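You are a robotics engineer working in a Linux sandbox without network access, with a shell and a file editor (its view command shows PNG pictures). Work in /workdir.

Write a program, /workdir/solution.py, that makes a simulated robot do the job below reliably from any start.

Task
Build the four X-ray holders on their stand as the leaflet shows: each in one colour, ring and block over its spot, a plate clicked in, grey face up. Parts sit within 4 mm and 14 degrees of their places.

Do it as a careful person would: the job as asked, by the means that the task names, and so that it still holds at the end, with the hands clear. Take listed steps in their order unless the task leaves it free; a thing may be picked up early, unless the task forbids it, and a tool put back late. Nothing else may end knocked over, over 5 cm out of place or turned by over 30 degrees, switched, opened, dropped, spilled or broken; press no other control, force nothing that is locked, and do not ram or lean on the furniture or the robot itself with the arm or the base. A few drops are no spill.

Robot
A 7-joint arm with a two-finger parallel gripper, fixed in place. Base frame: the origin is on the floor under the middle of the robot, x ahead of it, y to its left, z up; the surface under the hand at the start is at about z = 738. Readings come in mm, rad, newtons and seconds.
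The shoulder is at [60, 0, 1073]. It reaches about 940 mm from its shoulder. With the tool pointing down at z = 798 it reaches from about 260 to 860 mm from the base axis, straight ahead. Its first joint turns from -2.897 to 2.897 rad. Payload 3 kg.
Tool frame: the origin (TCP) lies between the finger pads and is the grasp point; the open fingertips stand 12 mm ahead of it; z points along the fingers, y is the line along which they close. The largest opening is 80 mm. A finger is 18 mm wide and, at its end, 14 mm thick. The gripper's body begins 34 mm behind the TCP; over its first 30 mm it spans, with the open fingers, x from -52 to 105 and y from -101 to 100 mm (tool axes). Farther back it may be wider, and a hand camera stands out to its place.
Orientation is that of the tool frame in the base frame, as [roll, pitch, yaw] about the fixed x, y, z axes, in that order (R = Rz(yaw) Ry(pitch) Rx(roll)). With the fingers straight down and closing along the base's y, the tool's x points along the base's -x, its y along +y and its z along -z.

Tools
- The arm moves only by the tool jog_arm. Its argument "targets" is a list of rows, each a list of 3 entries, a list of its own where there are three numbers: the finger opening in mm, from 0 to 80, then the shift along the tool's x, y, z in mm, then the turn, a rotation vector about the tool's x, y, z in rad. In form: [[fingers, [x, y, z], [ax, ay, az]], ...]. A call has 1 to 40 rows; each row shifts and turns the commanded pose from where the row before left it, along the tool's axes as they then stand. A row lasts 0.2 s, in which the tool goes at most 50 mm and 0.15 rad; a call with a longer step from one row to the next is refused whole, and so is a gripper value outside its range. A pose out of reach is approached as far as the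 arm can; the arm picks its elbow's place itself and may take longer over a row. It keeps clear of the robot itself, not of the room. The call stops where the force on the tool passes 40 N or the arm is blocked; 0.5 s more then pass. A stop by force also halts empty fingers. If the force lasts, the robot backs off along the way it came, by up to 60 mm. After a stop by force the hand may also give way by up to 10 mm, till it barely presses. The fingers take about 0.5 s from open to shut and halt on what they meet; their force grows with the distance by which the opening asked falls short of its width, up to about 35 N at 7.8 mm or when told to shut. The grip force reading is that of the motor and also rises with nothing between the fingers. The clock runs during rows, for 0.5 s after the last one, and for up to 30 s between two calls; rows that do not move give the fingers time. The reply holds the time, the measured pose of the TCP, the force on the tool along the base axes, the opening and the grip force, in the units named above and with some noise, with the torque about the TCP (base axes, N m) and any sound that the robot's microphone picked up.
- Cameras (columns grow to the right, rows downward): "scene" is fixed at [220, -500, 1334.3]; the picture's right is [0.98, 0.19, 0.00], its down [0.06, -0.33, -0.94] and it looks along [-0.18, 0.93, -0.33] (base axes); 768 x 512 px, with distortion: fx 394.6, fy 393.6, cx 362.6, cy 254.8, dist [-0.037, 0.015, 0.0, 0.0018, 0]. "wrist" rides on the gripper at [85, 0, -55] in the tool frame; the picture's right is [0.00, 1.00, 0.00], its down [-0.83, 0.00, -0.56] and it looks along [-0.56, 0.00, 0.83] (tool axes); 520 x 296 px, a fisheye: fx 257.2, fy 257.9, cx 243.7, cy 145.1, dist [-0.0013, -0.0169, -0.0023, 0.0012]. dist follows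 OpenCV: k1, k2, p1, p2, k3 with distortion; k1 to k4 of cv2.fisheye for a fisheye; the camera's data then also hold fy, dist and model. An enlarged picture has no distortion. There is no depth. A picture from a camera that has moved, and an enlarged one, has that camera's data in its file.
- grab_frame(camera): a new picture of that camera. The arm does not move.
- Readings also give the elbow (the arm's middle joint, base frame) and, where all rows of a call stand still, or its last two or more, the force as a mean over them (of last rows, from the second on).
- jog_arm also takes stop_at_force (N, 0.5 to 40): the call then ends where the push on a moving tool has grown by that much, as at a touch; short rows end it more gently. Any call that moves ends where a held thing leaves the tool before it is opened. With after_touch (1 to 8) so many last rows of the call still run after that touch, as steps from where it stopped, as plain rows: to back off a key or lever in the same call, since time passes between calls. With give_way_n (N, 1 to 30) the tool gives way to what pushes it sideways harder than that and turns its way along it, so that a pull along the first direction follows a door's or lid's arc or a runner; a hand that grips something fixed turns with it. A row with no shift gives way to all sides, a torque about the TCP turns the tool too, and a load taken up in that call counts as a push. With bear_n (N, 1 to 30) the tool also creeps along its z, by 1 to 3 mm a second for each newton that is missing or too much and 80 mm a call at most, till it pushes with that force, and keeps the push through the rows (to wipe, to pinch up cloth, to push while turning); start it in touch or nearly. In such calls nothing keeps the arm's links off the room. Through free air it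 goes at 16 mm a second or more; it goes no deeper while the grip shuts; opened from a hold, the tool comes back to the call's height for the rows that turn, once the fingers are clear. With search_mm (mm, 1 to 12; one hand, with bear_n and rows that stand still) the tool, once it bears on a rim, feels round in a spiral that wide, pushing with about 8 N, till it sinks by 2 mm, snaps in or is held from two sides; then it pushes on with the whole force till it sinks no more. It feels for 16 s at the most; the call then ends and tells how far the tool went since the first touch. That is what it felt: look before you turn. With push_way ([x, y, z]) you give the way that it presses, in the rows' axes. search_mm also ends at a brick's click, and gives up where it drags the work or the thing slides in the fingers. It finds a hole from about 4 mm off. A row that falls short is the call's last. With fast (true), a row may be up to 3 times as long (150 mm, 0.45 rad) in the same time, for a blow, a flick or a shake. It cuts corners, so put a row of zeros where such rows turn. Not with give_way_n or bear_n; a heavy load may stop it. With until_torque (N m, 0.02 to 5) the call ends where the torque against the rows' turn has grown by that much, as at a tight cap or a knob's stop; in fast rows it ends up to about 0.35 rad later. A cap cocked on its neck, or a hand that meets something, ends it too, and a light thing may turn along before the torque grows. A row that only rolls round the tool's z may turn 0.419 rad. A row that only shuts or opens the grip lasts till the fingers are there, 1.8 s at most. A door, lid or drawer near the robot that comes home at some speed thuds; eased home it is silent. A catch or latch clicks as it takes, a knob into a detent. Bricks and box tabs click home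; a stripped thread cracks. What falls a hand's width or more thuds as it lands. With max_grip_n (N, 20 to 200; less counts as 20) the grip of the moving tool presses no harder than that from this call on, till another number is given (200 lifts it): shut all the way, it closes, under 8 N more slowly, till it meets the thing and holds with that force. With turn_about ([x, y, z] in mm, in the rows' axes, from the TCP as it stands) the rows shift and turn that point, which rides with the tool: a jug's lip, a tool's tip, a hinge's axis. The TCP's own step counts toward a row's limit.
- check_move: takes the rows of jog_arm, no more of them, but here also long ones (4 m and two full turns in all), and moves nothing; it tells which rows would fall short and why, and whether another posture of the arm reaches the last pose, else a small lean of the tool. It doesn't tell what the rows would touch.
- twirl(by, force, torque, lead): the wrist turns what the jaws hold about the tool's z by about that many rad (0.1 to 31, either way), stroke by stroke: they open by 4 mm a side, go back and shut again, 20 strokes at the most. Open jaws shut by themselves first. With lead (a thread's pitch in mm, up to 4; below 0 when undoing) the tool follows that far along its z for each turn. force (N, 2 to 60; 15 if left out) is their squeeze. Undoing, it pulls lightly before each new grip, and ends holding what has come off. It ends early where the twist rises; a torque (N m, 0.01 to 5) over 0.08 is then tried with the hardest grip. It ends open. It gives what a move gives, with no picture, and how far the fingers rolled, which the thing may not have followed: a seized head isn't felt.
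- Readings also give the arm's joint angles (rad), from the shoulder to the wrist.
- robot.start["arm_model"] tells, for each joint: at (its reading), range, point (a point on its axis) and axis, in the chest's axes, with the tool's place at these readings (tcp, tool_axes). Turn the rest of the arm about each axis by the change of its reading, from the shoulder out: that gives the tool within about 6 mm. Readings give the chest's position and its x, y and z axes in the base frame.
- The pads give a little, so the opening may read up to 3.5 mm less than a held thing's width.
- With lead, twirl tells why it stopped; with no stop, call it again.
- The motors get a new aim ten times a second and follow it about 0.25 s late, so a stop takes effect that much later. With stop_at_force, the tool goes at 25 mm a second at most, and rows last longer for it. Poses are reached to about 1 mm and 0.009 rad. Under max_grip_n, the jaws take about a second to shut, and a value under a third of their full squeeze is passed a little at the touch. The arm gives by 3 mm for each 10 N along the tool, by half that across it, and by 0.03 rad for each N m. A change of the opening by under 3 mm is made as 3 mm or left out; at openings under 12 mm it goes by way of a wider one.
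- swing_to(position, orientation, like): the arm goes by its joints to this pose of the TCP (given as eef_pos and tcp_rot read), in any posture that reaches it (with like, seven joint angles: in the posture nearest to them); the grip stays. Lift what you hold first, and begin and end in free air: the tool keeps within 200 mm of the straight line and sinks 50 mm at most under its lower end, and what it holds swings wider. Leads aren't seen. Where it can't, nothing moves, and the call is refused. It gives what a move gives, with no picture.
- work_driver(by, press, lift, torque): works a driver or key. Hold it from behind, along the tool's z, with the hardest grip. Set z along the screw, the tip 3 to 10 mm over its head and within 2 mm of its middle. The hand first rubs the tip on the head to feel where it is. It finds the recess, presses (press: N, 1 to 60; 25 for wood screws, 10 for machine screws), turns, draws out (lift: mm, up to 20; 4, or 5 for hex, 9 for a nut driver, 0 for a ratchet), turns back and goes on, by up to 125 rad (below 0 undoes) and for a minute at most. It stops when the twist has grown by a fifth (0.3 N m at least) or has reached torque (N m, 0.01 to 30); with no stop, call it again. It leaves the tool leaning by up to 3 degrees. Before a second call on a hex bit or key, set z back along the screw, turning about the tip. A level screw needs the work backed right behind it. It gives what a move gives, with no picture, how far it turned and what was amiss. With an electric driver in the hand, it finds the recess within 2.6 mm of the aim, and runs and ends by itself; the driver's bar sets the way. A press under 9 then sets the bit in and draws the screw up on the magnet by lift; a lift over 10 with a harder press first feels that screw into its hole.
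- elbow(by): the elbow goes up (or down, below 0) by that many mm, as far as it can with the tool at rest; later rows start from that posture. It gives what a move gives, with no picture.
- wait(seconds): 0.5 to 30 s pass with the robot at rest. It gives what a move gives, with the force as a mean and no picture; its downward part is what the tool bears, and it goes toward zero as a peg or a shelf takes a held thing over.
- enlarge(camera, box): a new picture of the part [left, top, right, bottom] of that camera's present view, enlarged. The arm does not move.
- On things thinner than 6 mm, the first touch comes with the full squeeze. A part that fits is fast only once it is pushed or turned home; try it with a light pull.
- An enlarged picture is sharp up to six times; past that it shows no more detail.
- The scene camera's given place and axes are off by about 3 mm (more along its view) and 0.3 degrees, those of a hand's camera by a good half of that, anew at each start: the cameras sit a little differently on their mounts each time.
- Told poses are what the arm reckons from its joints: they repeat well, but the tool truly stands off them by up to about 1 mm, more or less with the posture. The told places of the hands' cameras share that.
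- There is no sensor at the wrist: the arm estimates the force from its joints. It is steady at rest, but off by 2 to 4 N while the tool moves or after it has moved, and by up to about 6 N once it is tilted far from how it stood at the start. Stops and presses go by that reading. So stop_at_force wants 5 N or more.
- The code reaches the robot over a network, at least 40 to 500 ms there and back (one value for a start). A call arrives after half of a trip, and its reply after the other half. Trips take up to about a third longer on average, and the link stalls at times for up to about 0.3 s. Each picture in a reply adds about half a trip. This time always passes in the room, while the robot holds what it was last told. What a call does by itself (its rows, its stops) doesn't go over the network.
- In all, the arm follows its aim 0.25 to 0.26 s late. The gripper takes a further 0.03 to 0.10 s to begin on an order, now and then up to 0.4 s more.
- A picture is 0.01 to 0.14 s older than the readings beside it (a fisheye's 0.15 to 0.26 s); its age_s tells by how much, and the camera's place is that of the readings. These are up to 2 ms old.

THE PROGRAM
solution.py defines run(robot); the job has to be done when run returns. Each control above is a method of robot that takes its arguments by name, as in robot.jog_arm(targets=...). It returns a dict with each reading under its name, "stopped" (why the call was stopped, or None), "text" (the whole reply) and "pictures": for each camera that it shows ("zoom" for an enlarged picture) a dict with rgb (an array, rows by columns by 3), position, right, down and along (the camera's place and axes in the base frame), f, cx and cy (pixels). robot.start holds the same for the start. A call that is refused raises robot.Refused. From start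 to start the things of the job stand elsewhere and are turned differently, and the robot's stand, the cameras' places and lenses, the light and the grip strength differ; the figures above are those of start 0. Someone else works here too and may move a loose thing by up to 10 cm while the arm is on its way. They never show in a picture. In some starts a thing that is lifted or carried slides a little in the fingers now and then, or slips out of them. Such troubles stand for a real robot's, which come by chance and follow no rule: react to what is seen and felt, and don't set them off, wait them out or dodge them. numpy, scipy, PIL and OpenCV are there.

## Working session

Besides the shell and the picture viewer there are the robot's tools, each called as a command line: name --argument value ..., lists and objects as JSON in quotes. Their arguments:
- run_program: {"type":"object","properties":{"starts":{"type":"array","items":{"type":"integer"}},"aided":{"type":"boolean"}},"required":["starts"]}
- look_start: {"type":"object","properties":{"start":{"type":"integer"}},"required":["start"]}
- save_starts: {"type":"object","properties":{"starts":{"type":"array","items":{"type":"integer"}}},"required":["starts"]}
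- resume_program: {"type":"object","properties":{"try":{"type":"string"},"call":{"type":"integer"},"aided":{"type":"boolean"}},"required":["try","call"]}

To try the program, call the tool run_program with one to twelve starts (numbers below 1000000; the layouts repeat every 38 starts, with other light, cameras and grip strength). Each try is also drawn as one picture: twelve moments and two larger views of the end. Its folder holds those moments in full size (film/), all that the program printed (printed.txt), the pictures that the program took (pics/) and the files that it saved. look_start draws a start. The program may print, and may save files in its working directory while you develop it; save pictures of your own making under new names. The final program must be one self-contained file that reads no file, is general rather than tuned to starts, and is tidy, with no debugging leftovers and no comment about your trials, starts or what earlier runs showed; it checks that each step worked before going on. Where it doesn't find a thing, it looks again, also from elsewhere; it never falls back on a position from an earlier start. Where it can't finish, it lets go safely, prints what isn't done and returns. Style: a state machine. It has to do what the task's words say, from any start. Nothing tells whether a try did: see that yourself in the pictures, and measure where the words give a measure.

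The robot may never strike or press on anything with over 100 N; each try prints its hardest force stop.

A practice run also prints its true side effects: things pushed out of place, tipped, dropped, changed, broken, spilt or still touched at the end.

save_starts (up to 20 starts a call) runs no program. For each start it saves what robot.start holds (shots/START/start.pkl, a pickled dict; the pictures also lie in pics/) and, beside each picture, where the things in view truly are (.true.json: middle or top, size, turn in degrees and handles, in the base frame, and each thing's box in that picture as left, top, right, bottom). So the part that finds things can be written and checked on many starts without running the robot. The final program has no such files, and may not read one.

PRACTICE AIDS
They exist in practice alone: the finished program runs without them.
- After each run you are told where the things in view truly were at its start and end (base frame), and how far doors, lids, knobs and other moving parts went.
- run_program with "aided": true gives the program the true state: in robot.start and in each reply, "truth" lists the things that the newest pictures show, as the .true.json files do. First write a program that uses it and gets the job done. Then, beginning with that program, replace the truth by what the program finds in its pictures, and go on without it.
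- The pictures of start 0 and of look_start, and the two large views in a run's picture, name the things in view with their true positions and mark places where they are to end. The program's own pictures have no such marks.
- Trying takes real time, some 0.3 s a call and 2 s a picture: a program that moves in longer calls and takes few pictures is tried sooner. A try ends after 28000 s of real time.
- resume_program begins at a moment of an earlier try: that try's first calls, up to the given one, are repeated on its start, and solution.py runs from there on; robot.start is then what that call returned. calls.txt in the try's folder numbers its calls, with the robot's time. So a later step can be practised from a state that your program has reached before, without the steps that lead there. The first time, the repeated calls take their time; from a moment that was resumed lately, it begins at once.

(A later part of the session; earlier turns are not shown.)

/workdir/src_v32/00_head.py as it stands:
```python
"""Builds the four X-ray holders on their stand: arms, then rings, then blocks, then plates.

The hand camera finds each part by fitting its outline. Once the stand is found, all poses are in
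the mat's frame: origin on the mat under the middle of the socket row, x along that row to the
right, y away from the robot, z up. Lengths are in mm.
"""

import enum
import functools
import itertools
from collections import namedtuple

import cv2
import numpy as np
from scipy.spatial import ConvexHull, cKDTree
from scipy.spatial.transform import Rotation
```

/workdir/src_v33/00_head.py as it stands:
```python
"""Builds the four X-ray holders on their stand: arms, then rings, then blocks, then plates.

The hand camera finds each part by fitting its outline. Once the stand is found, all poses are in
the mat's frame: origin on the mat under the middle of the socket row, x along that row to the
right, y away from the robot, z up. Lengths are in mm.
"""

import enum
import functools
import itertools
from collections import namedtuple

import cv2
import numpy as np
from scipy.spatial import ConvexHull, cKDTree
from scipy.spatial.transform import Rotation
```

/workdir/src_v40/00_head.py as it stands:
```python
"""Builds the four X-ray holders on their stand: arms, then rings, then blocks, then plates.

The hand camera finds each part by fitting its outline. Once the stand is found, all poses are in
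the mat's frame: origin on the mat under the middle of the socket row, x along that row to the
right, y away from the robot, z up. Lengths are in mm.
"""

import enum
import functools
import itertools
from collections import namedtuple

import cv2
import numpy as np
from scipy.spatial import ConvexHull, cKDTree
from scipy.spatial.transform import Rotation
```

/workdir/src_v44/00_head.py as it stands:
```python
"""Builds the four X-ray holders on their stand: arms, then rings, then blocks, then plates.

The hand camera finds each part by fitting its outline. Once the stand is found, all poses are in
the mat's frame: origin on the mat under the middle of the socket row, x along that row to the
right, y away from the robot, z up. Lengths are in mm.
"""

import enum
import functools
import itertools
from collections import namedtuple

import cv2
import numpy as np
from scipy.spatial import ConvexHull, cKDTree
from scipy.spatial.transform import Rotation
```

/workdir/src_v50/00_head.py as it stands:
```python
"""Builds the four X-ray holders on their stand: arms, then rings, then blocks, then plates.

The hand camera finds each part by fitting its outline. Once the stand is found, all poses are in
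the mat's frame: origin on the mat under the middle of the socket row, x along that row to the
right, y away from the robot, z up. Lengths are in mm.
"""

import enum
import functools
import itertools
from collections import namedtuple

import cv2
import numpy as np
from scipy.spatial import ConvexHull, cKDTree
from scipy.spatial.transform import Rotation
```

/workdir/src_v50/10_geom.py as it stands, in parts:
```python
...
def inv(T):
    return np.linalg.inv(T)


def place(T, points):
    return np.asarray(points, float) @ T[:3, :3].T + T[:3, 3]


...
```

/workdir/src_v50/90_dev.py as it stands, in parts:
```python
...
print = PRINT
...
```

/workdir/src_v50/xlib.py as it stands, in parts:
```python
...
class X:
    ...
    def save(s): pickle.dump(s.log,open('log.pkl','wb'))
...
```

```bash
cd /workdir && cat src/90_dev.py show.py st.sh endcheck.py; ls runs | tail -12
```

```text
# ================= development logging =================
import pickle, time, traceback
np.set_printoptions(suppress=True, linewidth=200, precision=2)
LOG = []
import builtins, io
DETAIL = io.StringIO()
def dprint(*a): builtins.print(*a, file=DETAIL)
def PRINT(*a): dprint('!!', *a); builtins.print(*a)
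print = PRINT
OPT = dict(verbose=1, stop=None, resume=None)
def fmt(T): return '%s r%s' % (T[:3, 3].round(2), np.degrees(rotvec(T)).round(1))
class Spy:
    def __init__(s, robot): s.r = robot; s.start = robot.start; s.Refused = robot.Refused; s.n = OPT.get('call', 0); s.last = robot.start; s.truth = robot.start.get('truth')
    def __getattr__(s, name):
        def f(**kw):
            s.n += 1
            r = getattr(s.r, name)(**kw)
            if r.get('truth'): s.truth = r['truth']
            if name in ('grab_frame', 'enlarge'): s.data = list(r['pictures'].values())[0]
            else: s.last = r
            return r
        return f
_photo = Hand.photo
def photo(self, points=None):
    p = _photo(self, points); d = dict(self.robot.data); d['rgb'] = cv2.imencode('.png', np.ascontiguousarray(d['rgb']))[1]
    p.entry = dict(data=d, frame=self.frame, mount=self.mount, white=self.white, width=self.width, n=self.robot.n, fits=[], snap=snap(JOB), state=JOB.now, part=str(JOB.part))
    LOG.append(p.entry); p.index = len(LOG) - 1
    return p
Hand.photo = photo
_call = Hand.call
RNG = np.random.default_rng(0)
def call(self, control, **kw):
    p = OPT.get('chaos', {}).get(JOB.part.kind.name, 0) if JOB.held is not None and self.width > 0.6 and JOB.part.tries < 5 and JOB.now in ('GRASP', 'CARRY', 'ALIGN') else 0
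    if control != 'wait' and RNG.random() < p * (1 if control == 'swing_to' else 0.04 if JOB.now == 'ALIGN' else 0.3):
        if control == 'swing_to':
            q = self.joints + (np.array(kw['like']) - self.joints) * RNG.uniform(.1, 1); T = forward(q[None])[0][0]
            _call(self, control, position=T[:3, 3].tolist(), like=q.tolist(), orientation=Rotation.from_matrix(T[:3, :3]).as_euler('xyz').tolist())
        else: _call(self, control, **dict(kw, targets=kw['targets'][:RNG.integers(1, len(kw['targets']) + 1)]))
        z = [0, 0, 0]; _call(self, 'jog_arm', targets=[[min(80, self.width + 14), z, z]] * 3 + [[0, z, z]] * 2)
        self.aim, self.steady = self.pose, False
        PRINT('  CHAOS #%d drops %s at %s, w %.1f' % (self.robot.n, JOB.part, self.pose[:3, 3].round(), self.width)); return False
    ok = _call(self, control, **kw); r = self.robot.last
    if JOB.parts and self.mount is not MOUNT and place(inv(self.frame), forward(self.joints[None])[1][0, 4])[2] < 290:
        room = JOB.room(JOB.part); q = self.reaches(self.pose)[0]; c = room.for_arm(np.vstack([self.joints, q]))
        if c.min() < 30: dprint('    #%d ARMGAP real %.0f planned %.0f' % (self.robot.n, *c), (self.joints - q[0]).round(2))
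    extra = [l for l in r['text'].split('\n') if l.split(':')[0] not in BASEKEYS and not l.startswith('stopped')]
    if OPT['verbose'] > 1 or not ok or extra or (OPT['verbose'] and JOB.now in ('INSERT', 'PRESS')):
        dprint('    #%d %s t%.1f at %s F%s w%.1f %s %s' % (self.robot.n, control, r['clock'], self.pose[:3, 3].round(1), (np.array(r['force']) @ self.frame[:3, :3]).round(1), r['width'], r['stopped'] or '', extra or ''))
    return ok
Hand.call = call
BASEKEYS = ['stops so far', 'clock', 'eef_pos', 'tcp_rot', 'force', 'moment', 'width', 'finger_force', 'joint angles', 'elbow', 'chest position', 'chest axes', 'mean force', "joints allow a turn about the tool's z of"]
_fit = fit
def fit(pictures, looks, *a, **k):
    f = _fit(pictures, looks, *a, **k)
    name = next((k.name for k in STEPS + (STATION,) if looks[0][0] in [s for s, _ in k.looks + k.fallen.looks]), 'stand')
    for p in pictures:
        if hasattr(p, 'entry'): p.entry['fits'].append((name, looks[0][1], f.pose, f.share, f.length))
    FITS.append((name, looks[0][1], [getattr(p, 'index', -1) for p in pictures], f))
    return f
FITS = []
def snap(j):
    return dict(parts=[(p.kind.name, p.colour, None if p.pose is None else p.pose.tolist(), bool(p.done), p.tries) for p in j.parts],
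                frame=j.hand.frame.tolist(), mount=j.hand.mount.tolist(), aim=j.hand.aim.tolist(), opening=j.hand.opening,
                part=j.parts.index(j.part) if j.part in j.parts else None, held=None if j.held is None else j.held.tolist(),
                width=j.pick.grasp.width if j.pick else 0)
def restore(j, s):
    j.hand.work_in(np.array(s['frame'])); j.hand.mount = np.array(s['mount']); j.hand.aim = np.array(s['aim']); j.hand.opening = s['opening']
    j.parts = [p for k, c, T, d, t in s['parts'] if k == 'socket' for p in holder(c, np.array(T))]
    for p, (k, c, T, d, t) in zip(j.parts, s['parts']): p.pose, p.done, p.tries = None if T is None else np.array(T), d, t
    j.part = None if s['part'] is None else j.parts[s['part']]
    j.held = None if s['held'] is None else np.array(s['held'])
    for p in j.parts: p.latched |= p.done
    if j.part and j.part.base.done: j.grasps = j.room(*j.holder_of(j.part)).mounting(j.part, [g for g in j.part.kind.grasps if g.final])
    j.pick = Pick(0, Grasp(np.eye(4) if j.held is None else inv(j.held), s['width'], 0, True), None, SQUARE, 0, 0, 0)
SNAPS = []
class Stop(Exception): pass
def wrap(name):
    inner = getattr(Job, name.lower())
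    def outer(self):
        self.now = name; t = time.process_time(); n = self.hand.robot.n; FITS.clear(); SNAPS.append((n, name, snap(self)))
        if OPT['stop'] and OPT['stop'](self, name): raise Stop
        try: return inner(self)
        finally:
            if name != 'CHOOSE':
                dprint('%s %s calls %d-%d t%.0f cpu %.1f' % (name, self.part or '', n, self.hand.robot.n, self.hand.robot.last.get('clock', 0), time.process_time() - t))
            groups = {}
            for k, c, idx, f in FITS: groups.setdefault((k, c, tuple(idx)), []).append(f)
            for (k, c, idx), fs in groups.items():
                f = max(fs, key=merit); dprint('    fit %s %s pics %s x%d share %.2f n%d %s' % (c, k, list(idx), len(fs), f.share, f.length, fmt(f.pose)))
            if name == 'PLAN' and self.pick:
                g = self.pick.grasp; dprint('    pick cost %.1f opening %.0f tilt %.0f pad %s dir %s tumble %s skew %s' % (self.pick.cost, self.pick.opening, tilt(self.pick.pose @ g.tool), place(g.tool, 3 * Z).round(1), g.tool[:3, 2].round(2), not g.final, np.degrees(rotvec(self.pick.skew)).round()))
            if name == 'ALIGN' and self.held is not None: dprint('    held vs grasp', fmt(self.pick.grasp.tool @ self.held), 'seat', fmt(self.part.seat()), 'now', fmt(self.hand.pose @ self.held))
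            if name in ('VERIFY', 'LOCATE', 'SEARCH', 'SURVEY', 'ALIGN') and self.hand.robot.truth and self.part:
                for t in self.hand.robot.truth:
                    c = place(inv(self.hand.frame), t['centre']); p = self.part; T = self.hand.pose @ self.held if self.held is not None else p.pose
                    if t['name'].endswith(p.kind.name) and (t['name'].startswith(p.colour) or p.kind is PLATE and (T is None or norm(c - T[:3, 3]) < 30)):
                        dprint('    TRUTH', c.round(1), 'tilt', t['tilt'], 'mine', None if T is None else place(T, p.kind.solid.middle).round(1))
    setattr(Job, name.lower(), outer)
for _s in State:
    if hasattr(Job, _s.name.lower()): wrap(_s.name)
def run(robot):
    global JOB, RNG
    RNG = np.random.default_rng(OPT.get('seed', 0) + int(abs(robot.start['eef_pos'][0]) * 10))
    LOG.clear(); SNAPS.clear()
    JOB = Job(Spy(robot)); JOB.now = ''
    try:
        if OPT['resume']:
            name, s = OPT['resume']; restore(JOB, s); JOB.hand.photo()
            if OPT.get('script'): OPT['script'](JOB)
            else:
                JOB.find_stand = lambda: State[name]; JOB.run()
        else: JOB.run()
    except Stop: PRINT('STOPPED by dev')
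    except Exception: PRINT(traceback.format_exc())
    finally:
        dprint('frame', twist(JOB.hand.frame).round(4).tolist(), 'mount', twist(inv(MOUNT) @ JOB.hand.mount).round(4).tolist())
        open('detail.txt', 'w').write(DETAIL.getvalue()); DETAIL.seek(0); DETAIL.truncate()
        pickle.dump(dict(log=LOG, snaps=SNAPS), open('log.pkl', 'wb'))
"""show.py RUN idx,idx,... [cols] [scale] [raw]"""
import sys
from dev2 import *
def load(run): return pickle.load(open(glob.glob(f'/workdir/runs/{run}*/log.pkl')[0],'rb'))
KINDS={k.name:k for k in STEPS+(STATION,)}
def parts_of(s):
    parts=[p for k,c,T,d,t in s['parts'] if k=='socket' for p in holder(c,np.array(T))]
    for p,(k,c,T,d,t) in zip(parts,s['parts']): p.pose,p.done,p.tries=None if T is None else np.array(T),d,t
    return parts
def pic_of(e,without=None):
    d=dict(e['data']); d['rgb']=cv2.imdecode(d['rgb'],1)
    p=Picture(d,inv(e['frame']),e['mount'],e['white'])
    p.hiders=[(FINGER,p.tool@turn(Z*a)@shift(y=e['width']/2-0.7)) for a in (0,np.pi)]
    p.raw=d['rgb']
    if without is not None: p.hiders+=[(FIXTURES,np.eye(4))]+[(q.kind.solid,q.pose) for q in parts_of(e['snap']) if q.pose is not None and (q.colour+' '+q.kind.name) not in without]
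    return p
def show(L,idx,cols=3,scale=1,raw=False,out='tmp/a.png'):
    ims=[]
    for i in idx:
        e=L[i]; p=pic_of(e); best={}
        for k,c,T,sh,n in e['fits']:
            if k in KINDS and ((k,c) not in best or merit(Fit(T,sh,n))>merit(best[k,c])): best[k,c]=Fit(T,sh,n)
        p.rgb=p.raw
        im=draw(p,[] if raw else [(s,f.pose) for (k,c),f in best.items() for s,_ in KINDS[k].looks if f.share>0.2])
        cv2.putText(im,'%d #%d %s'%(i,e['n'],e['state']),(4,16),0,0.55,(0,0,255),2)
        ims.append(im)
    mont(ims,out,cols,scale)
if __name__=='__main__':
    a=sys.argv; idx=[j for x in a[2].split(',') for j in (range(int(x.split('-')[0]),int(x.split('-')[1])+1) if '-' in x else [int(x)])]
    show(load(a[1])['log'],idx,int(a[3]) if len(a)>3 else 3,float(a[4]) if len(a)>4 else 1,len(a)>5)
class FakeRobot:
    Refused=RuntimeError
    def __init__(s): s.start=start(0)
def job_at(run,n,name=None):
    S=[x for x in load(run)['snaps'] if x[0]==n and name in (None,x[1])][0][2]
    j=Job(FakeRobot()); j.hand.work_in(np.array(S['frame'])); j.hand.mount=np.array(S['mount']); j.hand.aim=j.hand.pose=np.array(S['aim'])
    j.parts=parts_of(S); j.part=None if S['part'] is None else j.parts[S['part']]; j.held=None if S['held'] is None else np.array(S['held'])
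    return j
def fmt(T): return '%s r%s' % (T[:3, 3].round(2), np.degrees(rotvec(T)).round(1))
def frame_of(s):
    c,yaw=matframe(truth(s)); m=np.mean(ARM_CUPS+PLATE_RESTS,0)
    return shift(*c)@turn(Z*yaw)@shift(*-m)
#!/bin/bash
# compact state sequence of a run
python3 - "$1" <<'P'
import re,sys,glob
t=open(glob.glob(f'/workdir/runs/{sys.argv[1]}*/detail.txt')[0]).read(); last=None; out=''
for l in t.split('\n'):
    m=re.match(r"([A-Z_]+) (?:the (\w+) holder's (\w+))? ?calls (\d+)-(\d+)",l)
    if m:
        if m.group(2,3)!=last: out+='\n%s %s #%s:'%m.group(2,3,4); last=m.group(2,3)
        out+=' '+m.group(1)
    elif l.startswith('!!'): out+=' <<'+l[3:].strip().split(': ')[-1][:70]+'>>'
out=out.replace(' LOCATE PLAN GRASP CARRY ALIGN INSERT VERIFY',' ok').replace(' LOCATE PLAN GRASP LAY_DOWN',' relay')
print(re.sub(r'(: ok)\n',r'\1; ',out))
P
from show import *
for run in sys.argv[1:]:
    P=parts_of(load(run)['snaps'][-1][2]); out={}
    for i,p in enumerate(P):
        if p.kind is STATION or p.pose is None: continue
        N=P[i//5*5].pose@p.kind.seat; pt={ARM:(0,0,125),RING:(0,-36,3),BLOCK:(0,-36,32),PLATE:(0,0,0)}[p.kind]
        out.setdefault(p.kind.name,[]).append('%.1f/%.0f'%min((apart(N,p.pose@s,pt) for s in p.kind.symmetries),key=lambda a:a[1]))
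    print(run,' | '.join(k+' '+' '.join(v) for k,v in out.items()))
047_start137
047_start138
048_start131
048_start135
048_start138
049_start136
050_start152
050_start153
050_start154
050_start155
050_start156
050_start157
```

```bash
cd /workdir && grep -n "calls 12[3-9][0-9]" runs/050_start155/detail.txt; awk '/PLAN the purple holder.s plate calls 12[34]/,/calls 12(9|8)[0-9]-/' runs/050_start155/detail.txt | cut -c1-230 | head -80; sed -n 1262,1285p runs/050_start155/calls.txt | cut -c1-260
```

```text
772:LOCATE the orange holder's plate calls 1232-1238 t2419 cpu 0.2
775:PLAN the orange holder's plate calls 1238-1238 t2419 cpu 2.7
776:SHOVE the orange holder's plate calls 1238-1244 t2442 cpu 8.1
777:LOCATE the purple holder's plate calls 1244-1250 t2450 cpu 0.2
780:PLAN the purple holder's plate calls 1250-1250 t2450 cpu 0.3
782:GRASP the purple holder's plate calls 1250-1257 t2466 cpu 0.2
784:CARRY the purple holder's plate calls 1257-1260 t2475 cpu 0.2
785:ALIGN the purple holder's plate calls 1260-1267 t2484 cpu 2.5
799:INSERT the purple holder's plate calls 1267-1274 t2492 cpu 0.0
800:VERIFY the purple holder's plate calls 1274-1287 t2512 cpu 1.6
807:LOCATE the purple holder's block calls 1287-1287 t2512 cpu 0.0
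809:SURVEY the purple holder's block calls 1287-1326 t2585 cpu 22.3
1262 2476.5 s jog_arm
1263 2476.7 s enlarge
1264 2480.3 s jog_arm
1265 2481.4 s jog_arm
1266 2482.5 s jog_arm
1267 2483.6 s jog_arm
1268 2485.1 s jog_arm
1269 2486.2 s jog_arm
1270 2487.3 s jog_arm
1271 2488.4 s jog_arm
1272 2489.3 s jog_arm
1273 2491.0 s jog_arm
1274 2492.1 s jog_arm
1275 2494.5 s swing_to
1276 2496.2 s jog_arm
1277 2496.4 s enlarge
1278 2499.6 s swing_to
1279 2501.1 s jog_arm
1280 2501.3 s enlarge
1281 2503.0 s jog_arm
1282 2504.9 s swing_to
1283 2506.5 s jog_arm
1284 2506.7 s enlarge
1285 2510.2 s swing_to
```

```bash
cd /workdir && sed -n 777,812p runs/050_start155/detail.txt | cut -c1-230; cat build.py
```

```text
LOCATE the purple holder's plate calls 1244-1250 t2450 cpu 0.2
    fit light plate pics [274, 273] x1 share 1.00 n308 [ 169.69 -230.3     1.32] r[  0.    0.  -20.2]
    TRUTH [ 169.8 -229.9    1.8] tilt 0 mine [ 169.7 -230.3    1.5]
PLAN the purple holder's plate calls 1250-1250 t2450 cpu 0.3
    pick cost 41.8 opening 47 tilt 18 pad [ 0.   5.1 10.1] dir [ 0.    0.31 -0.95] tumble False skew [0. 0. 0.]
GRASP the purple holder's plate calls 1250-1257 t2466 cpu 0.2
    fit light plate pics [275] x1 share 1.00 n154 [ 169.74 -230.41    1.43] r[ -0.   -0.2 159.8]
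CARRY the purple holder's plate calls 1257-1260 t2475 cpu 0.2
ALIGN the purple holder's plate calls 1260-1267 t2484 cpu 2.5
    fit light plate pics [276] x1 share 0.86 n154 [ 39.04 -37.85 176.98] r[1.8 0.3 0.8]
    fit purple block pics [276] x1 share 0.99 n224 [ 38.97  -0.58 116.43] r[1.9 0.1 0.1]
    fit light plate pics [277] x125 share 0.82 n154 [ 39.08 -37.65 162.31] r[1.8 0.3 0.3]
    fit purple block pics [277] x1 share 0.99 n122 [ 39.14  -0.57 116.34] r[2.1 0.1 0.1]
    held vs grasp [-0.09  0.57  0.1 ] r[0.3 0.1 0.1] seat [ 39.26 -37.8  149.61] r[2.1 0.1 0.1] now [ 39.99 -38.03 156.75] r[1.8 0.3 0.2]
    TRUTH [ 40.9 -38.2 156.8] tilt 2 mine [ 40.  -38.  156.8]
    #1268 jog_arm t2485.1 at [ 40.4 -34.3 163.1] F[ 0.3 -0.1  5.9] w31.9  
    #1269 jog_arm t2486.2 at [ 40.4 -33.9 163.5] F[-0.2 -2.4 10.8] w31.9  
    #1270 jog_arm t2487.3 at [ 39.9 -34.  162.4] F[-0.1 -2.8 14.1] w32.2  
    #1271 jog_arm t2488.4 at [ 40.4 -33.9 160.5] F[ 0.1 -2.9 14.2] w32.2  ['heard: snap']
    #1272 jog_arm t2489.3 at [ 40.1 -34.3 161.1] F[ 1.3 -0.8  5.9] w32.2  
    #1273 jog_arm t2491.0 at [ 40.  -34.7 160.2] F[0.8 0.3 3.6] w38.1  
    #1274 jog_arm t2492.1 at [ 39.9 -34.9 190. ] F[0.3 1.5 0.9] w38.1  
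INSERT the purple holder's plate calls 1267-1274 t2492 cpu 0.0
VERIFY the purple holder's plate calls 1274-1287 t2512 cpu 1.6
    fit purple ring pics [278, 279] x2 share 0.97 n416 [38.88  0.41 66.41] r[ 2.6 -0.5 -2.1]
    fit purple arm pics [278, 279] x2 share 0.81 n105 [39.04 -0.12 13.94] r[-0.  -0.2 -0. ]
    fit purple block pics [278, 279] x6 share 0.04 n250 [ 35.82  -1.66 115.61] r[-4.3  6.1  2.3]
    fit purple ring pics [280, 281] x2 share 0.92 n367 [38.87  0.27 66.7 ] r[ 2.3 -0.8 -2.2]
    fit purple arm pics [280, 281] x2 share 0.81 n63 [39.17 -0.15 13.95] r[-0.   0.1 -0. ]
    fit purple block pics [280, 281] x6 share 0.06 n260 [ 40.22  -1.35 115.6 ] r[-0.5 -4.7 -2.3]
LOCATE the purple holder's block calls 1287-1287 t2512 cpu 0.0
    TRUTH [ -18.7 -118.2   32.8] tilt 90 mine None
SURVEY the purple holder's block calls 1287-1326 t2585 cpu 22.3
    fit light plate pics [282, 283, 284] x157 share 1.00 n308 [  49.84 -173.69    0.85] r[  1.    1.1 -16.5]
    fit purple block pics [282, 283, 284] x2 share 0.83 n526 [ -20.47 -136.76    5.71] r[-89.7   3.9  -3.7]
    fit purple block pics [282] x8 share 0.81 n212 [ -19.97 -136.38    5.08] r[-89.8   4.   -2.6]
"""build.py [final] [stop=EXPR] [resume=RUN:CALL] [v=N] [script=FILE]"""
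import sys,glob,pickle
a=dict((x.split('=',1)+[''])[:2] for x in sys.argv[1:])
s=''.join(open(f).read().rstrip('\n')+('\n\n' if f.endswith('00_head.py') else '\n\n\n') for f in sorted(glob.glob('/workdir/src/[0-7][0-9]_*.py'))).rstrip()+'\n'
if 'final' not in a:
    s+=open('/workdir/src/90_dev.py').read()
    if 'stop' in a: s+="OPT['stop']=lambda j,name: %s\n"%a['stop']
    if 'chaos' in a: s+="OPT['chaos']=dict(%s); OPT['seed']=%s\n"%(a['chaos'],a.get('seed',0))
    if 'v' in a: s+="OPT['verbose']=%s\n"%a['v']
    if 'resume' in a:
        run,n=a['resume'].split(':'); S=pickle.load(open(glob.glob(f'/workdir/runs/{run}*/log.pkl')[0],'rb'))['snaps']
        n,name,snap=[x for x in S if x[0]==int(n)][0]; print('resume',n,name)
        s+="OPT['resume']=%r; OPT['call']=%d\n"%((name,snap),n)
    if 'script' in a: s+=open(a['script']).read()+"\nOPT['script']=globals().get('script')\n"
open('/workdir/solution.py','w').write(s); compile(s,'s','exec'); print(s.count('\n'),'lines')
```

```bash
cd /workdir && cat > tmp/x.py <<'E'
def script(j):
    h=j.hand; r=h.robot
    import PIL.Image as I
    d=r.enlarge(camera='wrist',box=[150,60,340,250])['pictures']['zoom']; I.fromarray(d['rgb']).save('z1.png')
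    for t in r.truth:
        if 'purple' in t['name'] or 'plate' in t['name']: print(t['name'], place(inv(h.frame),t['centre']).round(1), t['tilt'])
E
python3 build.py resume=050_start155:1274 script=tmp/x.py
```

```text
resume 1274 VERIFY
1964 lines
```

resume_program --try "050_start155" --call 1274 --aided true

```text
start 155: the program ran to its end; ended at 2493 s after 2 calls; force stops 1, the hardest at 62 N; side effects: holder block purple is still touched; picture: runs/051_start155/film.png
truly, at the start (base frame, mm): teal collared arm middle [390.0, 490.0, 813.0], turned -32.0 degrees; teal aiming ring middle [669.0, 449.0, 759.0], turned -32.0 degrees; teal holder block middle [722.0, 291.0, 756.0], turned -7.0 degrees; orange collared arm middle [350.0, 427.0, 813.0], turned -32.0 degrees; orange aiming ring middle [239.0, 720.0, 759.0], turned -32.0 degrees; orange holder block middle [559.0, 277.0, 756.0], turned -31.0 degrees; purple collared arm middle [335.0, 525.0, 813.0], turned -32.0 degrees; purple aiming ring middle [838.0, 392.0, 749.0], turned -177.0 degrees; purple holder block middle [252.0, 562.0, 774.0], turned -32.0 degrees; green collared arm middle [295.0, 461.0, 813.0], turned -32.0 degrees; green aiming ring middle [317.0, 671.0, 759.0], turned -32.0 degrees; green holder block middle [139.0, 593.0, 756.0], turned -166.0 degrees; sleeved plate middle [466.0, 442.0, 761.0], turned -32.0 degrees; sleeved plate middle [423.0, 375.0, 761.0], turned -32.0 degrees; sleeved plate middle [529.0, 402.0, 761.0], turned -32.0 degrees; sleeved plate middle [487.0, 335.0, 761.0], turned -32.0 degrees
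truly, at the end (base frame, mm): teal collared arm middle [403.0, 638.0, 827.0], turned -32.0 degrees; teal aiming ring middle [387.0, 612.0, 825.0], turned -32.0 degrees; teal holder block middle [388.0, 615.0, 885.0], turned -32.0 degrees; orange collared arm middle [470.0, 596.0, 827.0], turned -32.0 degrees; orange aiming ring middle [453.0, 571.0, 825.0], turned -32.0 degrees; orange holder block middle [455.0, 573.0, 885.0], turned -32.0 degrees; purple collared arm middle [536.0, 555.0, 827.0], turned -32.0 degrees; purple aiming ring middle [520.0, 529.0, 825.0], turned -32.0 degrees; purple holder block middle [522.0, 531.0, 915.0], turned -32.0 degrees; green collared arm middle [602.0, 513.0, 827.0], turned -32.0 degrees; green aiming ring middle [585.0, 487.0, 825.0], turned -32.0 degrees; green holder block middle [586.0, 490.0, 885.0], turned -32.0 degrees; sleeved plate middle [453.0, 402.0, 752.0], turned -49.0 degrees; sleeved plate middle [383.0, 607.0, 900.0], turned 148.0 degrees; sleeved plate middle [517.0, 523.0, 931.0], turned -32.0 degrees; holder stand middle [488.0, 552.0, 775.0], turned -32.0 degrees
purple collared arm [39.4 -0.1 76.8] 1
purple aiming ring [ 39.7 -30.6  74.8] 3
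purple holder block [ 40.3 -27.9 164.8] 2
sleeved plate [  50.6 -173.8    1.8] 0
sleeved plate [-117.8  -37.6  149.8] 2
sleeved plate [ 40.3 -37.3 180.8] 2
sleeved plate [  85.8 -207.2    5.8] 167
```

View /workdir/runs/051_start155/z1.png

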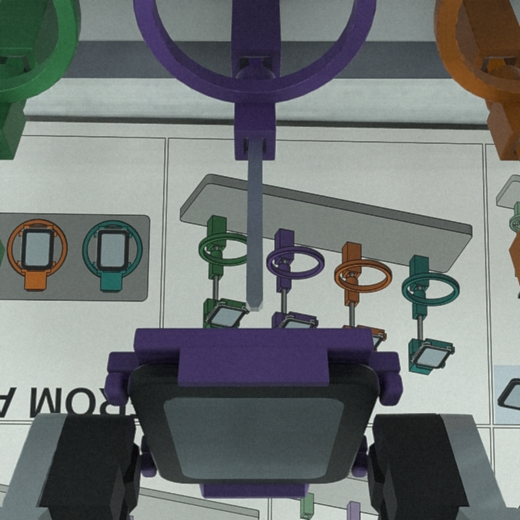

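```bash
cd /workdir && grep -n "let_go" src_v*/60_job.py | cut -c1-200; grep -ln "4 if kind is PLATE" tmp/*.py src/*.py; grep -n -B3 -A3 "4 if kind is PLATE" tmp/*.py | head -40
```

```text
src_v15/60_job.py:121:    def let_go(self):
src_v15/60_job.py:244:        self.let_go()
src_v15/60_job.py:285:            self.let_go()
src_v15/60_job.py:325:        self.let_go()
src_v23/60_job.py:129:    def let_go(self, way):
src_v23/60_job.py:251:        self.let_go(-STANDOFF * self.hand.aim[:3, 2])
src_v23/60_job.py:297:            self.let_go(30 * Z)
src_v23/60_job.py:337:        self.let_go(-30 * hand.aim[:3, 2])
src_v28/60_job.py:143:    def let_go(self, way):
src_v28/60_job.py:278:        self.let_go(-STANDOFF * self.hand.aim[:3, 2])
src_v28/60_job.py:324:            self.let_go(30 * Z)
src_v28/60_job.py:366:        self.let_go(-30 * hand.aim[:3, 2])
src_v32/60_job.py:148:    def let_go(self, way, gap=10):
src_v32/60_job.py:287:        self.let_go(-STANDOFF * self.hand.aim[:3, 2])
src_v32/60_job.py:333:            self.let_go(30 * Z, 4 if kind is PLATE else 10)
src_v32/60_job.py:375:        self.let_go(-30 * hand.aim[:3, 2])
src_v33/60_job.py:150:    def let_go(self, way, gap=10):
src_v33/60_job.py:296:        self.let_go(-STANDOFF * self.hand.aim[:3, 2])
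src_v33/60_job.py:343:            self.let_go(30 * Z, 4 if kind is PLATE else 10)
src_v33/60_job.py:385:        self.let_go(-30 * hand.aim[:3, 2])
src_v40/60_job.py:150:    def let_go(self, way, gap=10):
src_v40/60_job.py:307:        self.let_go(-STANDOFF * self.hand.aim[:3, 2])
src_v40/60_job.py:354:            self.let_go(30 * Z, 4 if kind is PLATE else 10)
src_v40/60_job.py:397:        self.let_go(-30 * hand.aim[:3, 2])
src_v44/60_job.py:150:    def let_go(self, way, gap=10):
src_v44/60_job.py:306:        self.let_go(-STANDOFF * self.hand.aim[:3, 2])
src_v44/60_job.py:353:            self.let_go(30 * Z, 4 if kind is PLATE else 10)
src_v44/60_job.py:396:        self.let_go(-30 * hand.aim[:3, 2])
src_v50/60_job.py:150:    def let_go(self, way, gap=10):
src_v50/60_job.py:306:        self.let_go(-STANDOFF * self.hand.aim[:3, 2])
src_v50/60_job.py:353:            self.let_go(30 * Z, 4 if kind is PLATE else 10)
src_v50/60_job.py:396:        self.let_go(-30 * hand.aim[:3, 2])
src/60_job.py
```

```bash
cd /workdir && ls -d runs/02[7-9]* runs/03[0-2]* | tr '\n' ' '; for r in $(ls -d runs/028* runs/029* runs/030* runs/031* | xargs -n1 basename); do echo "== $r"; ./st.sh $r 2>/dev/null | grep -o "[a-z]* plate #[0-9]*:[^;]*" | grep -v ": ok$" | cut -c1-250; done; diff src_v28/60_job.py src_v32/60_job.py | head -120
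```

```text
runs/027_start11 runs/028_start13 runs/028_start14 runs/028_start15 runs/028_start16 runs/028_start17 runs/028_start18 runs/028_start19 runs/029_start52 runs/029_start54 runs/029_start57 runs/030_start47 runs/030_start52 runs/032_start78 runs/032_start79 runs/032_start86 runs/032_start87 runs/032_start88 runs/032_start91 runs/032_start94 runs/032_start95 == 028_start13
green plate #624: ok INSPECT PARK <<All four holders are built.>>
== 028_start14
green plate #718: INSPECT PARK <<All four holders are built.>>
== 028_start15
green plate #690: INSPECT PARK <<All four holders are built.>>
== 028_start16
green plate #673: ok INSPECT PARK <<All four holders are built.>>
== 028_start17
green plate #603: ok INSPECT PARK <<All four holders are built.>>
== 028_start18
green plate #708: INSPECT PARK <<All four holders are built.>>
== 028_start19
green plate #700: INSPECT PARK <<All four holders are built.>>
== 029_start52
orange plate #1059: LOCATE PLAN GRASP CARRY ALIGN LAY_DOWN ok
purple plate #1168: ok LOCATE SURVEY
purple plate #1262: LOCATE PLAN GRASP <<CHAOS #1277 drops the purple holder's plate at [ 38. -57. 198.], w 0.0>> CARRY <<the arm stopped on its way>> RECOVER LOCATE SURVEY relay ok PRESS VERIFY
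green plate #1370: INSPECT PARK <<All four holders are built.>>
== 029_start54
green plate #667: LOCATE PLAN GRASP <<CHAOS #683 drops the green holder's plate at [ 114. -124.  182.], w 0.>> CARRY <<the arm stopped on its way>> RECOVER LOCATE SURVEY
green plate #738: ok INSPECT PARK <<the teal holder's block
== 029_start57
orange plate #884: LOCATE PLAN GRASP <<CHAOS #900 drops the orange holder's plate at [  5. -68. 186.], w 0.0>> CARRY <<the arm stopped on its way>> RECOVER LOCATE SURVEY
green plate #999: LOCATE PLAN GRASP CARRY <<the arm stopped on its way>> RECOVER LAY_DOWN <<it does not lie in the fingers as it should>> RECOVER LOCATE SURVEY LOCATE SURVEY
green plate #1108: ok INSPECT PARK <<All four holders are built.>>
== 030_start47
green plate #637: ok INSPECT PARK <<All four holders are built.>>
== 030_start52
green plate #820: ok INSPECT PARK <<All four holders are built.>>
7c7
< IN_HAND = (1.2, 0.5, 8, 0.015, 0.15, 0.03)
---
> IN_HAND = (1.5, 1.2, 8, 0.015, 0.15, 0.03)
8a9,10
> STAND_VIEWS = [(0, 155, 0, 35, 380), (-78, 85, -75, 55, 220), (78, 85, -75, 55, 220), (78, 85, 0, 12, 220),
>                (-78, 85, 0, 12, 220), (-78, 85, 75, 55, 220), (78, 85, 75, 55, 220)]
45c47
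<         """Notes what may hide things in the pictures: the hand, and all known parts but those given."""
---
>         """Notes what may hide things in the pictures: the fingers, and all known parts but those given."""
47c49
<             picture.hiders = picture.hand + self.room(*without).bodies
---
>             picture.hiders = picture.fingers + self.room(*without).bodies
108c110
<         found = best_of((fit([picture], part.looks(pose), pose, IN_HAND, WIDE[1:] + (0.5,), plumb) for pose in poses), SURE)
---
>         found = best_of((fit([picture], part.looks(pose), pose, IN_HAND, (5,) + NARROW, plumb) for pose in poses), SURE)
121a124
>             ringed = any(fit_seated(self.mask(pictures, ring), ring).share > 0.8 for ring in mounted if ring.kind is RING)
123c126,127
<                 other.done = other.base.done and self.is_seated(other, self.mask(pictures, other))
---
>                 implied = other.kind is ARM and ringed
>                 other.done = other.base.done and self.is_seated(other, self.mask(pictures, other), implied)
128c132,133
<     def is_seated(part, pictures):
---
>     def is_seated(part, pictures, implied):
>         """Measures a part at or over its seat. A seated ring hides its arm, but implies that this is seated too."""
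130c135
<         if found.share < 0.75:
---
>         if found.share < 0.75 and not implied:
133c138
<         part.pose = found.pose if found.share > LIKELY else None
---
>         part.pose = found.pose if found.share > LIKELY or implied else None
143,144c148,149
<     def let_go(self, way):
<         """Opens the fingers a little and draws them off by that shift."""
---
>     def let_go(self, way, gap=10):
>         """Opens the fingers by that gap and draws them off by that shift."""
148c153
<         hand.grip(min(hand.width + 10, 80))
---
>         hand.grip(min(hand.width + gap, 80))
170c175
<         """Measures the stand from three sides, and with it the camera's true place on the hand."""
---
>         """Measures both ends of the stand from three sides, and with it the camera's true place on the hand."""
173,179c178,189
<         pictures = []
<         for swerve, slope, distance in ((0, 35, 380), (-65, 40, 380), (0, 20, 300), (65, 40, 380)):
<             pictures.append(self.look(np.array([0, -30, 30.0]), 155, swerve, slope, distance, *sockets))
<         rough = fit(pictures[:1], looks, np.eye(4), (20, 20, 20, 0.001, 0.001, 0.1), (20, 14, 10) + WIDE, np.eye(4))
<         found, mount = fit_mount(pictures, looks, rough.pose)
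<         if found.share < 0.5:
<             raise Setback("it is not where it seemed to be")
---
> 
>         def pictures(views):
>             return [self.look(np.array([x, -28, 30.0]), *view, *sockets) for x, *view in views]
> 
>         def adopt(found):
>             if found.share < POSSIBLE:
>                 raise Setback("it is not where it seemed to be")
>             hand.work_in(hand.frame @ found.pose)
> 
>         adopt(fit(pictures(STAND_VIEWS[:1]), looks, np.eye(4), (20, 20, 20, 0.001, 0.001, 0.1), WIDEST, np.eye(4)))
>         stand, mount = fit_mount(pictures(STAND_VIEWS), looks)
>         adopt(stand)
181d190
<         hand.work_in(hand.frame @ found.pose)
259c268
<         if found.share < LIKELY or apart(found.pose, pick.pose, pick.grasp.tool[:3, 3])[0] > 3:
---
>         if found.share < LIKELY or apart(found.pose, pick.pose, pick.grasp.tool[:3, 3])[0] > 4:
300c309
<             if base.share < 0.35 and base.length > 30:
---
>             if base.share < 0.2 and base.length > 30:
324c333
<             self.let_go(30 * Z)
---
>             self.let_go(30 * Z, 4 if kind is PLATE else 10)ls: cannot access 'runs/031*': No such file or directory
```

```bash
cd /workdir && awk '/LOCATE the purple holder.s plate calls 1168/,/LOCATE the purple holder.s plate calls 1262/' runs/029_start52/detail.txt | cut -c1-200 | head -70
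```

```text
LOCATE the purple holder's plate calls 1168-1174 t1989 cpu 0.2
    fit light plate pics [272, 271] x1 share 1.00 n308 [  39.89 -132.56   10.61] r[ 0.2  0.4 -0. ]
    TRUTH [  42.  -132.5   12.7] tilt 0 mine [  39.9 -132.6   10.6]
PLAN the purple holder's plate calls 1174-1174 t1989 cpu 0.8
    pick cost 0.7 opening 47 tilt 0 pad [0.  0.  3.5] dir [ 0.  0. -1.] tumble False
GRASP the purple holder's plate calls 1174-1181 t2002 cpu 0.1
    fit light plate pics [273] x1 share 1.00 n154 [  39.94 -132.24   10.53] r[-0.1  0.4 -0. ]
CARRY the purple holder's plate calls 1181-1184 t2006 cpu 0.1
ALIGN the purple holder's plate calls 1184-1193 t2021 cpu 6.8
    fit light plate pics [274] x125 share 0.70 n154 [ 39.66 -36.07 161.21] r[-40.3  -0.3   0.3]
    fit purple block pics [274] x1 share 0.61 n239 [ 38.16  -0.04 116.6 ] r[1.8 0.  0. ]
    fit light plate pics [275] x125 share 0.75 n154 [ 39.73 -38.14 156.73] r[-1.1  0.   0. ]
    fit purple block pics [275] x1 share 0.78 n162 [ 38.53  -0.01 116.57] r[1.8 0.  0.1]
    fit light plate pics [276] x125 share 0.77 n154 [ 39.96 -37.45 163.11] r[ 1.6  0.2 -0.1]
    fit purple block pics [276] x1 share 0.76 n176 [ 38.64  -0.08 116.59] r[1.6 0.1 0.1]
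    held vs grasp [  0.1   -3.97 -20.  ] r[-44.2  -0.2   0.5] seat [ 39.52 -37.15 150.16] r[1.6 0.2 0.1] now [ 39.06 -37.86 156.58] r[1.6 0.2 0.1]
    TRUTH [ 40.3 -50.6 175.7] tilt 46 mine [ 39.1 -37.9 156.6]
    #1194 jog_arm t2022.1 at [ 39.5 -53.9 170.6] F[-1.   0.9  0.4] w32.4  
    #1195 jog_arm t2023.2 at [ 39.3 -54.3 168. ] F[-1.2  0.1  1.8] w32.4  
    #1196 jog_arm t2024.0 at [ 39.3 -54.3 168. ] F[-1.  -0.1  1.8] w32.4  
    #1197 jog_arm t2025.2 at [ 39.2 -53.4 168.1] F[-0.8  1.6  0.6] w36.4  
    #1198 jog_arm t2026.2 at [ 39.5 -53.6 197.5] F[-0.9  1.3 -0.2] w36.4  
INSERT the purple holder's plate calls 1193-1198 t2026 cpu 0.0
VERIFY the purple holder's plate calls 1198-1211 t2044 cpu 1.5
    fit purple ring pics [277, 278] x2 share 0.85 n414 [38.83  0.34 66.76] r[ 1.7 -0.7 -0.3]
    fit purple arm pics [277, 278] x1 share 0.90 n105 [38.95 -0.05 14.  ] r[ 0.2 -0.1  0. ]
    fit purple block pics [277, 278] x5 share 0.62 n240 [ 38.72  -0.56 116.72] r[ 1.6  0.2 -0.6]
    fit purple ring pics [279, 280] x2 share 0.83 n365 [38.84  0.35 66.95] r[ 2.2 -0.6 -0.4]
    fit purple arm pics [279, 280] x1 share 0.68 n89 [38.95 -0.07 14.  ] r[ 0.2 -0.1 -0. ]
    fit purple block pics [279, 280] x5 share 0.68 n285 [ 37.91  -0.79 116.43] r[ 1.2  0.9 -0.2]
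    fit light plate pics [279, 280] x3 share 0.48 n308 [ 38.45 -43.77 151.91] r[-6.5  0.1 -0.1]
    TRUTH [ 40.4 -53.6 154.7] tilt 7 mine None
    TRUTH [-116.   -36.7  152.7] tilt 2 mine None
    TRUTH [ 117.  -132.    12.7] tilt 0 mine None
    TRUTH [-37.  -37.1 152.7] tilt 2 mine None
LOCATE the purple holder's plate calls 1211-1211 t2044 cpu 0.0
    TRUTH [ 40.4 -53.6 154.7] tilt 7 mine None
    TRUTH [-116.   -36.7  152.7] tilt 2 mine None
    TRUTH [ 117.  -132.    12.7] tilt 0 mine None
    TRUTH [-37.  -37.1 152.7] tilt 2 mine None
SURVEY the purple holder's plate calls 1211-1226 t2068 cpu 4.2
    fit light plate pics [281, 282, 283] x40 share 1.00 n308 [ 114.39 -132.79   10.56] r[-0.1 -0.  -0. ]
    fit light plate pics [281] x32 share 0.00 n0 [-459.2   -36.09   74.49] r[-111.5  -52.2 -126.3]
    fit dark plate pics [281] x10 share 0.00 n0 [-500.63   -0.48   24.56] r[60.3 83.7 73.7]
    fit light plate pics [282] x40 share 0.86 n154 [  75.07 -221.18   93.75] r[-31.8 -35.3  83.6]
    fit dark plate pics [282] x8 share 0.00 n0 [135.03 221.09  -8.5 ] r[-141.5 -111.3    0. ]
    fit light plate pics [283] x40 share 0.95 n154 [  28.84 -230.08   86.26] r[-35.1  48.6 -76.6]
    fit dark plate pics [283] x2 share 0.62 n164 [ 40.98 -44.79 140.92] r[ 97.7 -19.7   2.2]
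    fit light plate pics [285, 284] x3 share 1.00 n308 [ 38.03 -54.18 153.01] r[-7.2  0.1 -0. ]
    fit light plate pics [285] x12 share 1.00 n154 [ 37.97 -54.35 152.81] r[-7.4 -0.   0. ]
    TRUTH [ 40.4 -53.6 154.7] tilt 7 mine [ 38.  -54.2 153. ]
LOCATE the green holder's plate calls 1226-1232 t2076 cpu 0.2
    fit light plate pics [287, 286] x1 share 1.00 n308 [ 114.81 -132.89   11.6 ] r[-0.5  0.4 -0.1]
    TRUTH [ 117.  -132.    12.7] tilt 0 mine [ 114.8 -132.9   11.6]
PLAN the green holder's plate calls 1232-1232 t2076 cpu 0.6
    pick cost 0.6 opening 47 tilt 1 pad [0.  0.  3.5] dir [ 0.  0. -1.] tumble False
GRASP the green holder's plate calls 1232-1239 t2087 cpu 0.1
    fit light plate pics [288] x1 share 1.00 n154 [ 114.84 -133.     11.36] r[-0.7  0.4 -0.1]
CARRY the green holder's plate calls 1239-1242 t2092 cpu 0.1
ALIGN the green holder's plate calls 1242-1249 t2098 cpu 0.2
    fit light plate pics [289] x1 share 1.00 n154 [117.37 -37.28 176.5 ] r[ 1.8  0.6 -0.1]
    fit green block pics [289] x1 share 0.95 n147 [116.44   0.02 116.66] r[ 1.9  0.3 -0.1]
    fit light plate pics [290] x1 share 1.00 n154 [116.77 -36.96 162.43] r[ 1.9  0.1 -0. ]
    fit green block pics [290] x1 share 1.00 n86 [116.38   0.09 116.58] r[ 2.   0.3 -0. ]
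    held vs grasp [-0.87  0.14 -0.93] r[0.4 0.1 0.1] seat [116.52 -37.1  149.9 ] r[ 2.   0.3 -0. ] now [116.49 -37.18 156.28] r[1.9 0.1 0.1]
    TRUTH [119.1 -37.  158.7] tilt 2 mine [116.5 -37.2 156.3]
    #1250 jog_arm t2099.1 at [117.6 -37.4 158.4] F[0.9 0.6 3.5] w32.4  
    #1251 jog_arm t2100.1 at [117.2 -37.2 158. ] F[ 0.6 -0.8  7.8] w32.4  
    #1252 jog_arm t2101.2 at [117.9 -36.7 158.1] F[ 0.6 -2.1 11.9] w32.4  
    #1253 jog_arm t2102.2 at [117.3 -37.  155.1] F[ 1.  -0.7 10.3] w32.4  ['heard: snap']
```

```bash
cd /workdir && for r in runs/04[57]_* runs/050*; do grep -A1 "^PLAN the .* plate" $r/detail.txt | grep "tumble False"; done | sed 's/.*opening/opening/' | sed 's/dir.*//' | sort | uniq -c | sort -rn | head -20; grep -h -A3 "heard: snap" runs/047_start13[0-3]/detail.txt | cut -c1-120 | head -60
```

```text
     75 opening 47 tilt 0 pad [0.  0.  3.5] 
     12 opening 47 tilt 1 pad [0.  0.  3.5] 
      7 opening 47 tilt 6 pad [0.  0.4 3.5] 
      3 opening 47 tilt 0 pad [0.  0.  7.5] 
      1 opening 47 tilt 6 pad [ 0.  -0.4  3.5] 
      1 opening 47 tilt 50 pad [ 0.  -1.2  5.9] 
      1 opening 47 tilt 21 pad [0.  0.  3.5] 
      1 opening 47 tilt 2 pad [ 0.  -0.7  3.4] 
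      1 opening 47 tilt 18 pad [ 0.   5.1 10.1] 
      1 opening 47 tilt 0 pad [0. 7. 7.] 
      1 opening 38 tilt 50 pad [ 0.  -0.7  3.4] 
    #604 jog_arm t1002.0 at [-117.7  -37.2  154.2] F[ 0.7 -2.4 11.3] w32.4  ['heard: snap']
    #605 jog_arm t1003.0 at [-117.3  -38.2  155.1] F[0.7 0.2 4.3] w32.4  
    #606 jog_arm t1004.4 at [-117.5  -38.1  153.8] F[0.9 0.6 0.9] w36.4  
    #607 jog_arm t1005.6 at [-117.1  -38.3  183.4] F[1.2 0.4 0.1] w36.4  
--
    #641 jog_arm t1058.4 at [-38.3 -36.4 154. ] F[ 0.3 -3.2 13.5] w32.4  ['heard: snap']
    #642 jog_arm t1059.4 at [-38.3 -37.8 154.7] F[ 0.2 -0.3  4.9] w32.4  
    #643 jog_arm t1061.0 at [-38.4 -37.7 154. ] F[-0.5  0.   2.3] w36.4  
    #644 jog_arm t1062.2 at [-38.5 -37.7 183.5] F[1.3 1.3 0.4] w36.4  
--
    #680 jog_arm t1116.4 at [117.7 -36.8 153.5] F[ 1.1 -3.5 16.4] w32.4  ['heard: snap']
    #681 jog_arm t1117.5 at [116.4 -37.5 154.4] F[ 1.  -0.6  3.3] w32.4  
    #682 jog_arm t1118.9 at [116.2 -37.7 153.7] F[1.  1.5 1.7] w36.4  
    #683 jog_arm t1120.1 at [116.4 -37.9 182.8] F[0.9 0.2 0.6] w36.4  
--
    #718 jog_arm t1173.0 at [ 40.4 -36.6 153.2] F[ 1.5 -5.5 16.3] w32.8  ['heard: snap']
    #719 jog_arm t1174.0 at [ 39.9 -38.1 154.2] F[ 1.  -1.5  2.2] w32.4  
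    #720 jog_arm t1175.6 at [ 39.6 -37.8 153.4] F[ 1.1 -0.  -0.2] w36.4  
    #721 jog_arm t1176.9 at [ 39.4 -37.6 182.8] F[1.2 0.7 1.2] w36.4  
--
    #534 jog_arm t787.6 at [-40.4 -36.5 152.7] F[ 0.5 -4.5 13.8] w32.6  ['heard: snap']
    #535 jog_arm t788.4 at [-40.2 -37.1 153.9] F[ 0.9 -1.4  3.2] w32.3  
    #536 jog_arm t790.0 at [-40.3 -37.4 154.1] F[ 0.6  0.8 -0.8] w36.5  
    #537 jog_arm t791.0 at [-40.3 -37.7 182.3] F[ 1.1  0.6 -1.8] w36.5  
--
    #571 jog_arm t837.0 at [-119.1  -38.1  154.9] F[ 0.7 -3.2 15.6] w32.3  ['heard: snap']
    #572 jog_arm t837.8 at [-118.4  -38.7  156.2] F[ 0.2 -0.6  2. ] w32.3  
    #573 jog_arm t839.1 at [-118.3  -38.6  155.2] F[ 0.7  0.5 -0.6] w36.2  
    #574 jog_arm t840.1 at [-118.4  -39.   184.9] F[ 0.2  0.5 -0.3] w36.2  
--
    #610 jog_arm t885.7 at [117.1 -36.9 152.2] F[ 0.1 -5.  16.3] w32.3  ['heard: snap']
    #611 jog_arm t886.5 at [115.8 -37.9 153.1] F[ 0.5 -1.3  2.5] w32.3  
    #612 jog_arm t887.7 at [115.7 -37.7 152. ] F[0.4 0.4 0.3] w36.5  
    #613 jog_arm t888.7 at [116.  -37.2 182.7] F[0.7 1.5 0.5] w36.5  
--
    #647 jog_arm t933.2 at [ 37.2 -35.7 154.2] F[-0.3 -2.8 10.7] w32.3  ['heard: snap']
    #648 jog_arm t934.0 at [ 36.9 -36.8 155. ] F[0.1 0.2 1.5] w32.3  
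    #649 jog_arm t935.2 at [ 37.1 -37.1 154. ] F[ 0.2  0.9 -1. ] w36.5  
    #650 jog_arm t936.2 at [ 36.9 -37.2 184. ] F[-0.   0.7 -0.7] w36.5  
--
    #601 jog_arm t974.8 at [-40.  -36.3 155.1] F[-1.8 -4.2 14.9] w32.2  ['heard: snap']
    #602 jog_arm t975.7 at [-39.4 -37.7 156.1] F[-1.1 -0.2  2.7] w32.2  
    #603 jog_arm t977.3 at [-39.3 -37.5 155. ] F[-0.3  0.3  0.6] w36.2  
    #604 jog_arm t978.5 at [-39.4 -37.4 184.9] F[-1.1  0.4 -1.7] w36.2  
--
    #638 jog_arm t1029.5 at [-119.   -37.7  154.1] F[-0.6 -3.4 11.8] w32.4  ['heard: snap']
    #639 jog_arm t1030.5 at [-118.2  -38.8  155. ] F[-1.4 -1.   2.5] w32.4  
    #640 jog_arm t1031.8 at [-118.4  -38.2  153.9] F[-1.4  0.6 -0.2] w36.4  
    #641 jog_arm t1033.0 at [-118.4  -37.9  183.9] F[-1.2  0.6 -1.1] w36.4  
--
    #677 jog_arm t1085.0 at [116.9 -37.3 154.7] F[ 0.3 -2.5 16.1] w32.2  ['heard: snap']
    #678 jog_arm t1086.0 at [116.3 -38.7 155.8] F[-0.1  0.6  2.7] w32.2  
    #679 jog_arm t1087.5 at [116.3 -38.8 154.2] F[-0.3 -0.2 -0.5] w36.2  
    #680 jog_arm t1088.7 at [116.3 -38.2 184.2] F[-0.5  1.  -1.9] w36.2  
--
    #713 jog_arm t1137.0 at [ 37.8 -38.  155.6] F[-1.7 -0.1  8.1] w32.4  ['heard: snap']
    #714 jog_arm t1137.9 at [ 37.7 -38.3 155.4] F[-0.4  0.5  2.2] w32.2  
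    #715 jog_arm t1139.3 at [ 37.5 -38.3 155.5] F[-0.4  0.9  0.5] w36.2  
    #716 jog_arm t1140.5 at [ 37.3 -38.8 185.4] F[-1.1  0.1 -0.3] w36.2  
--
```

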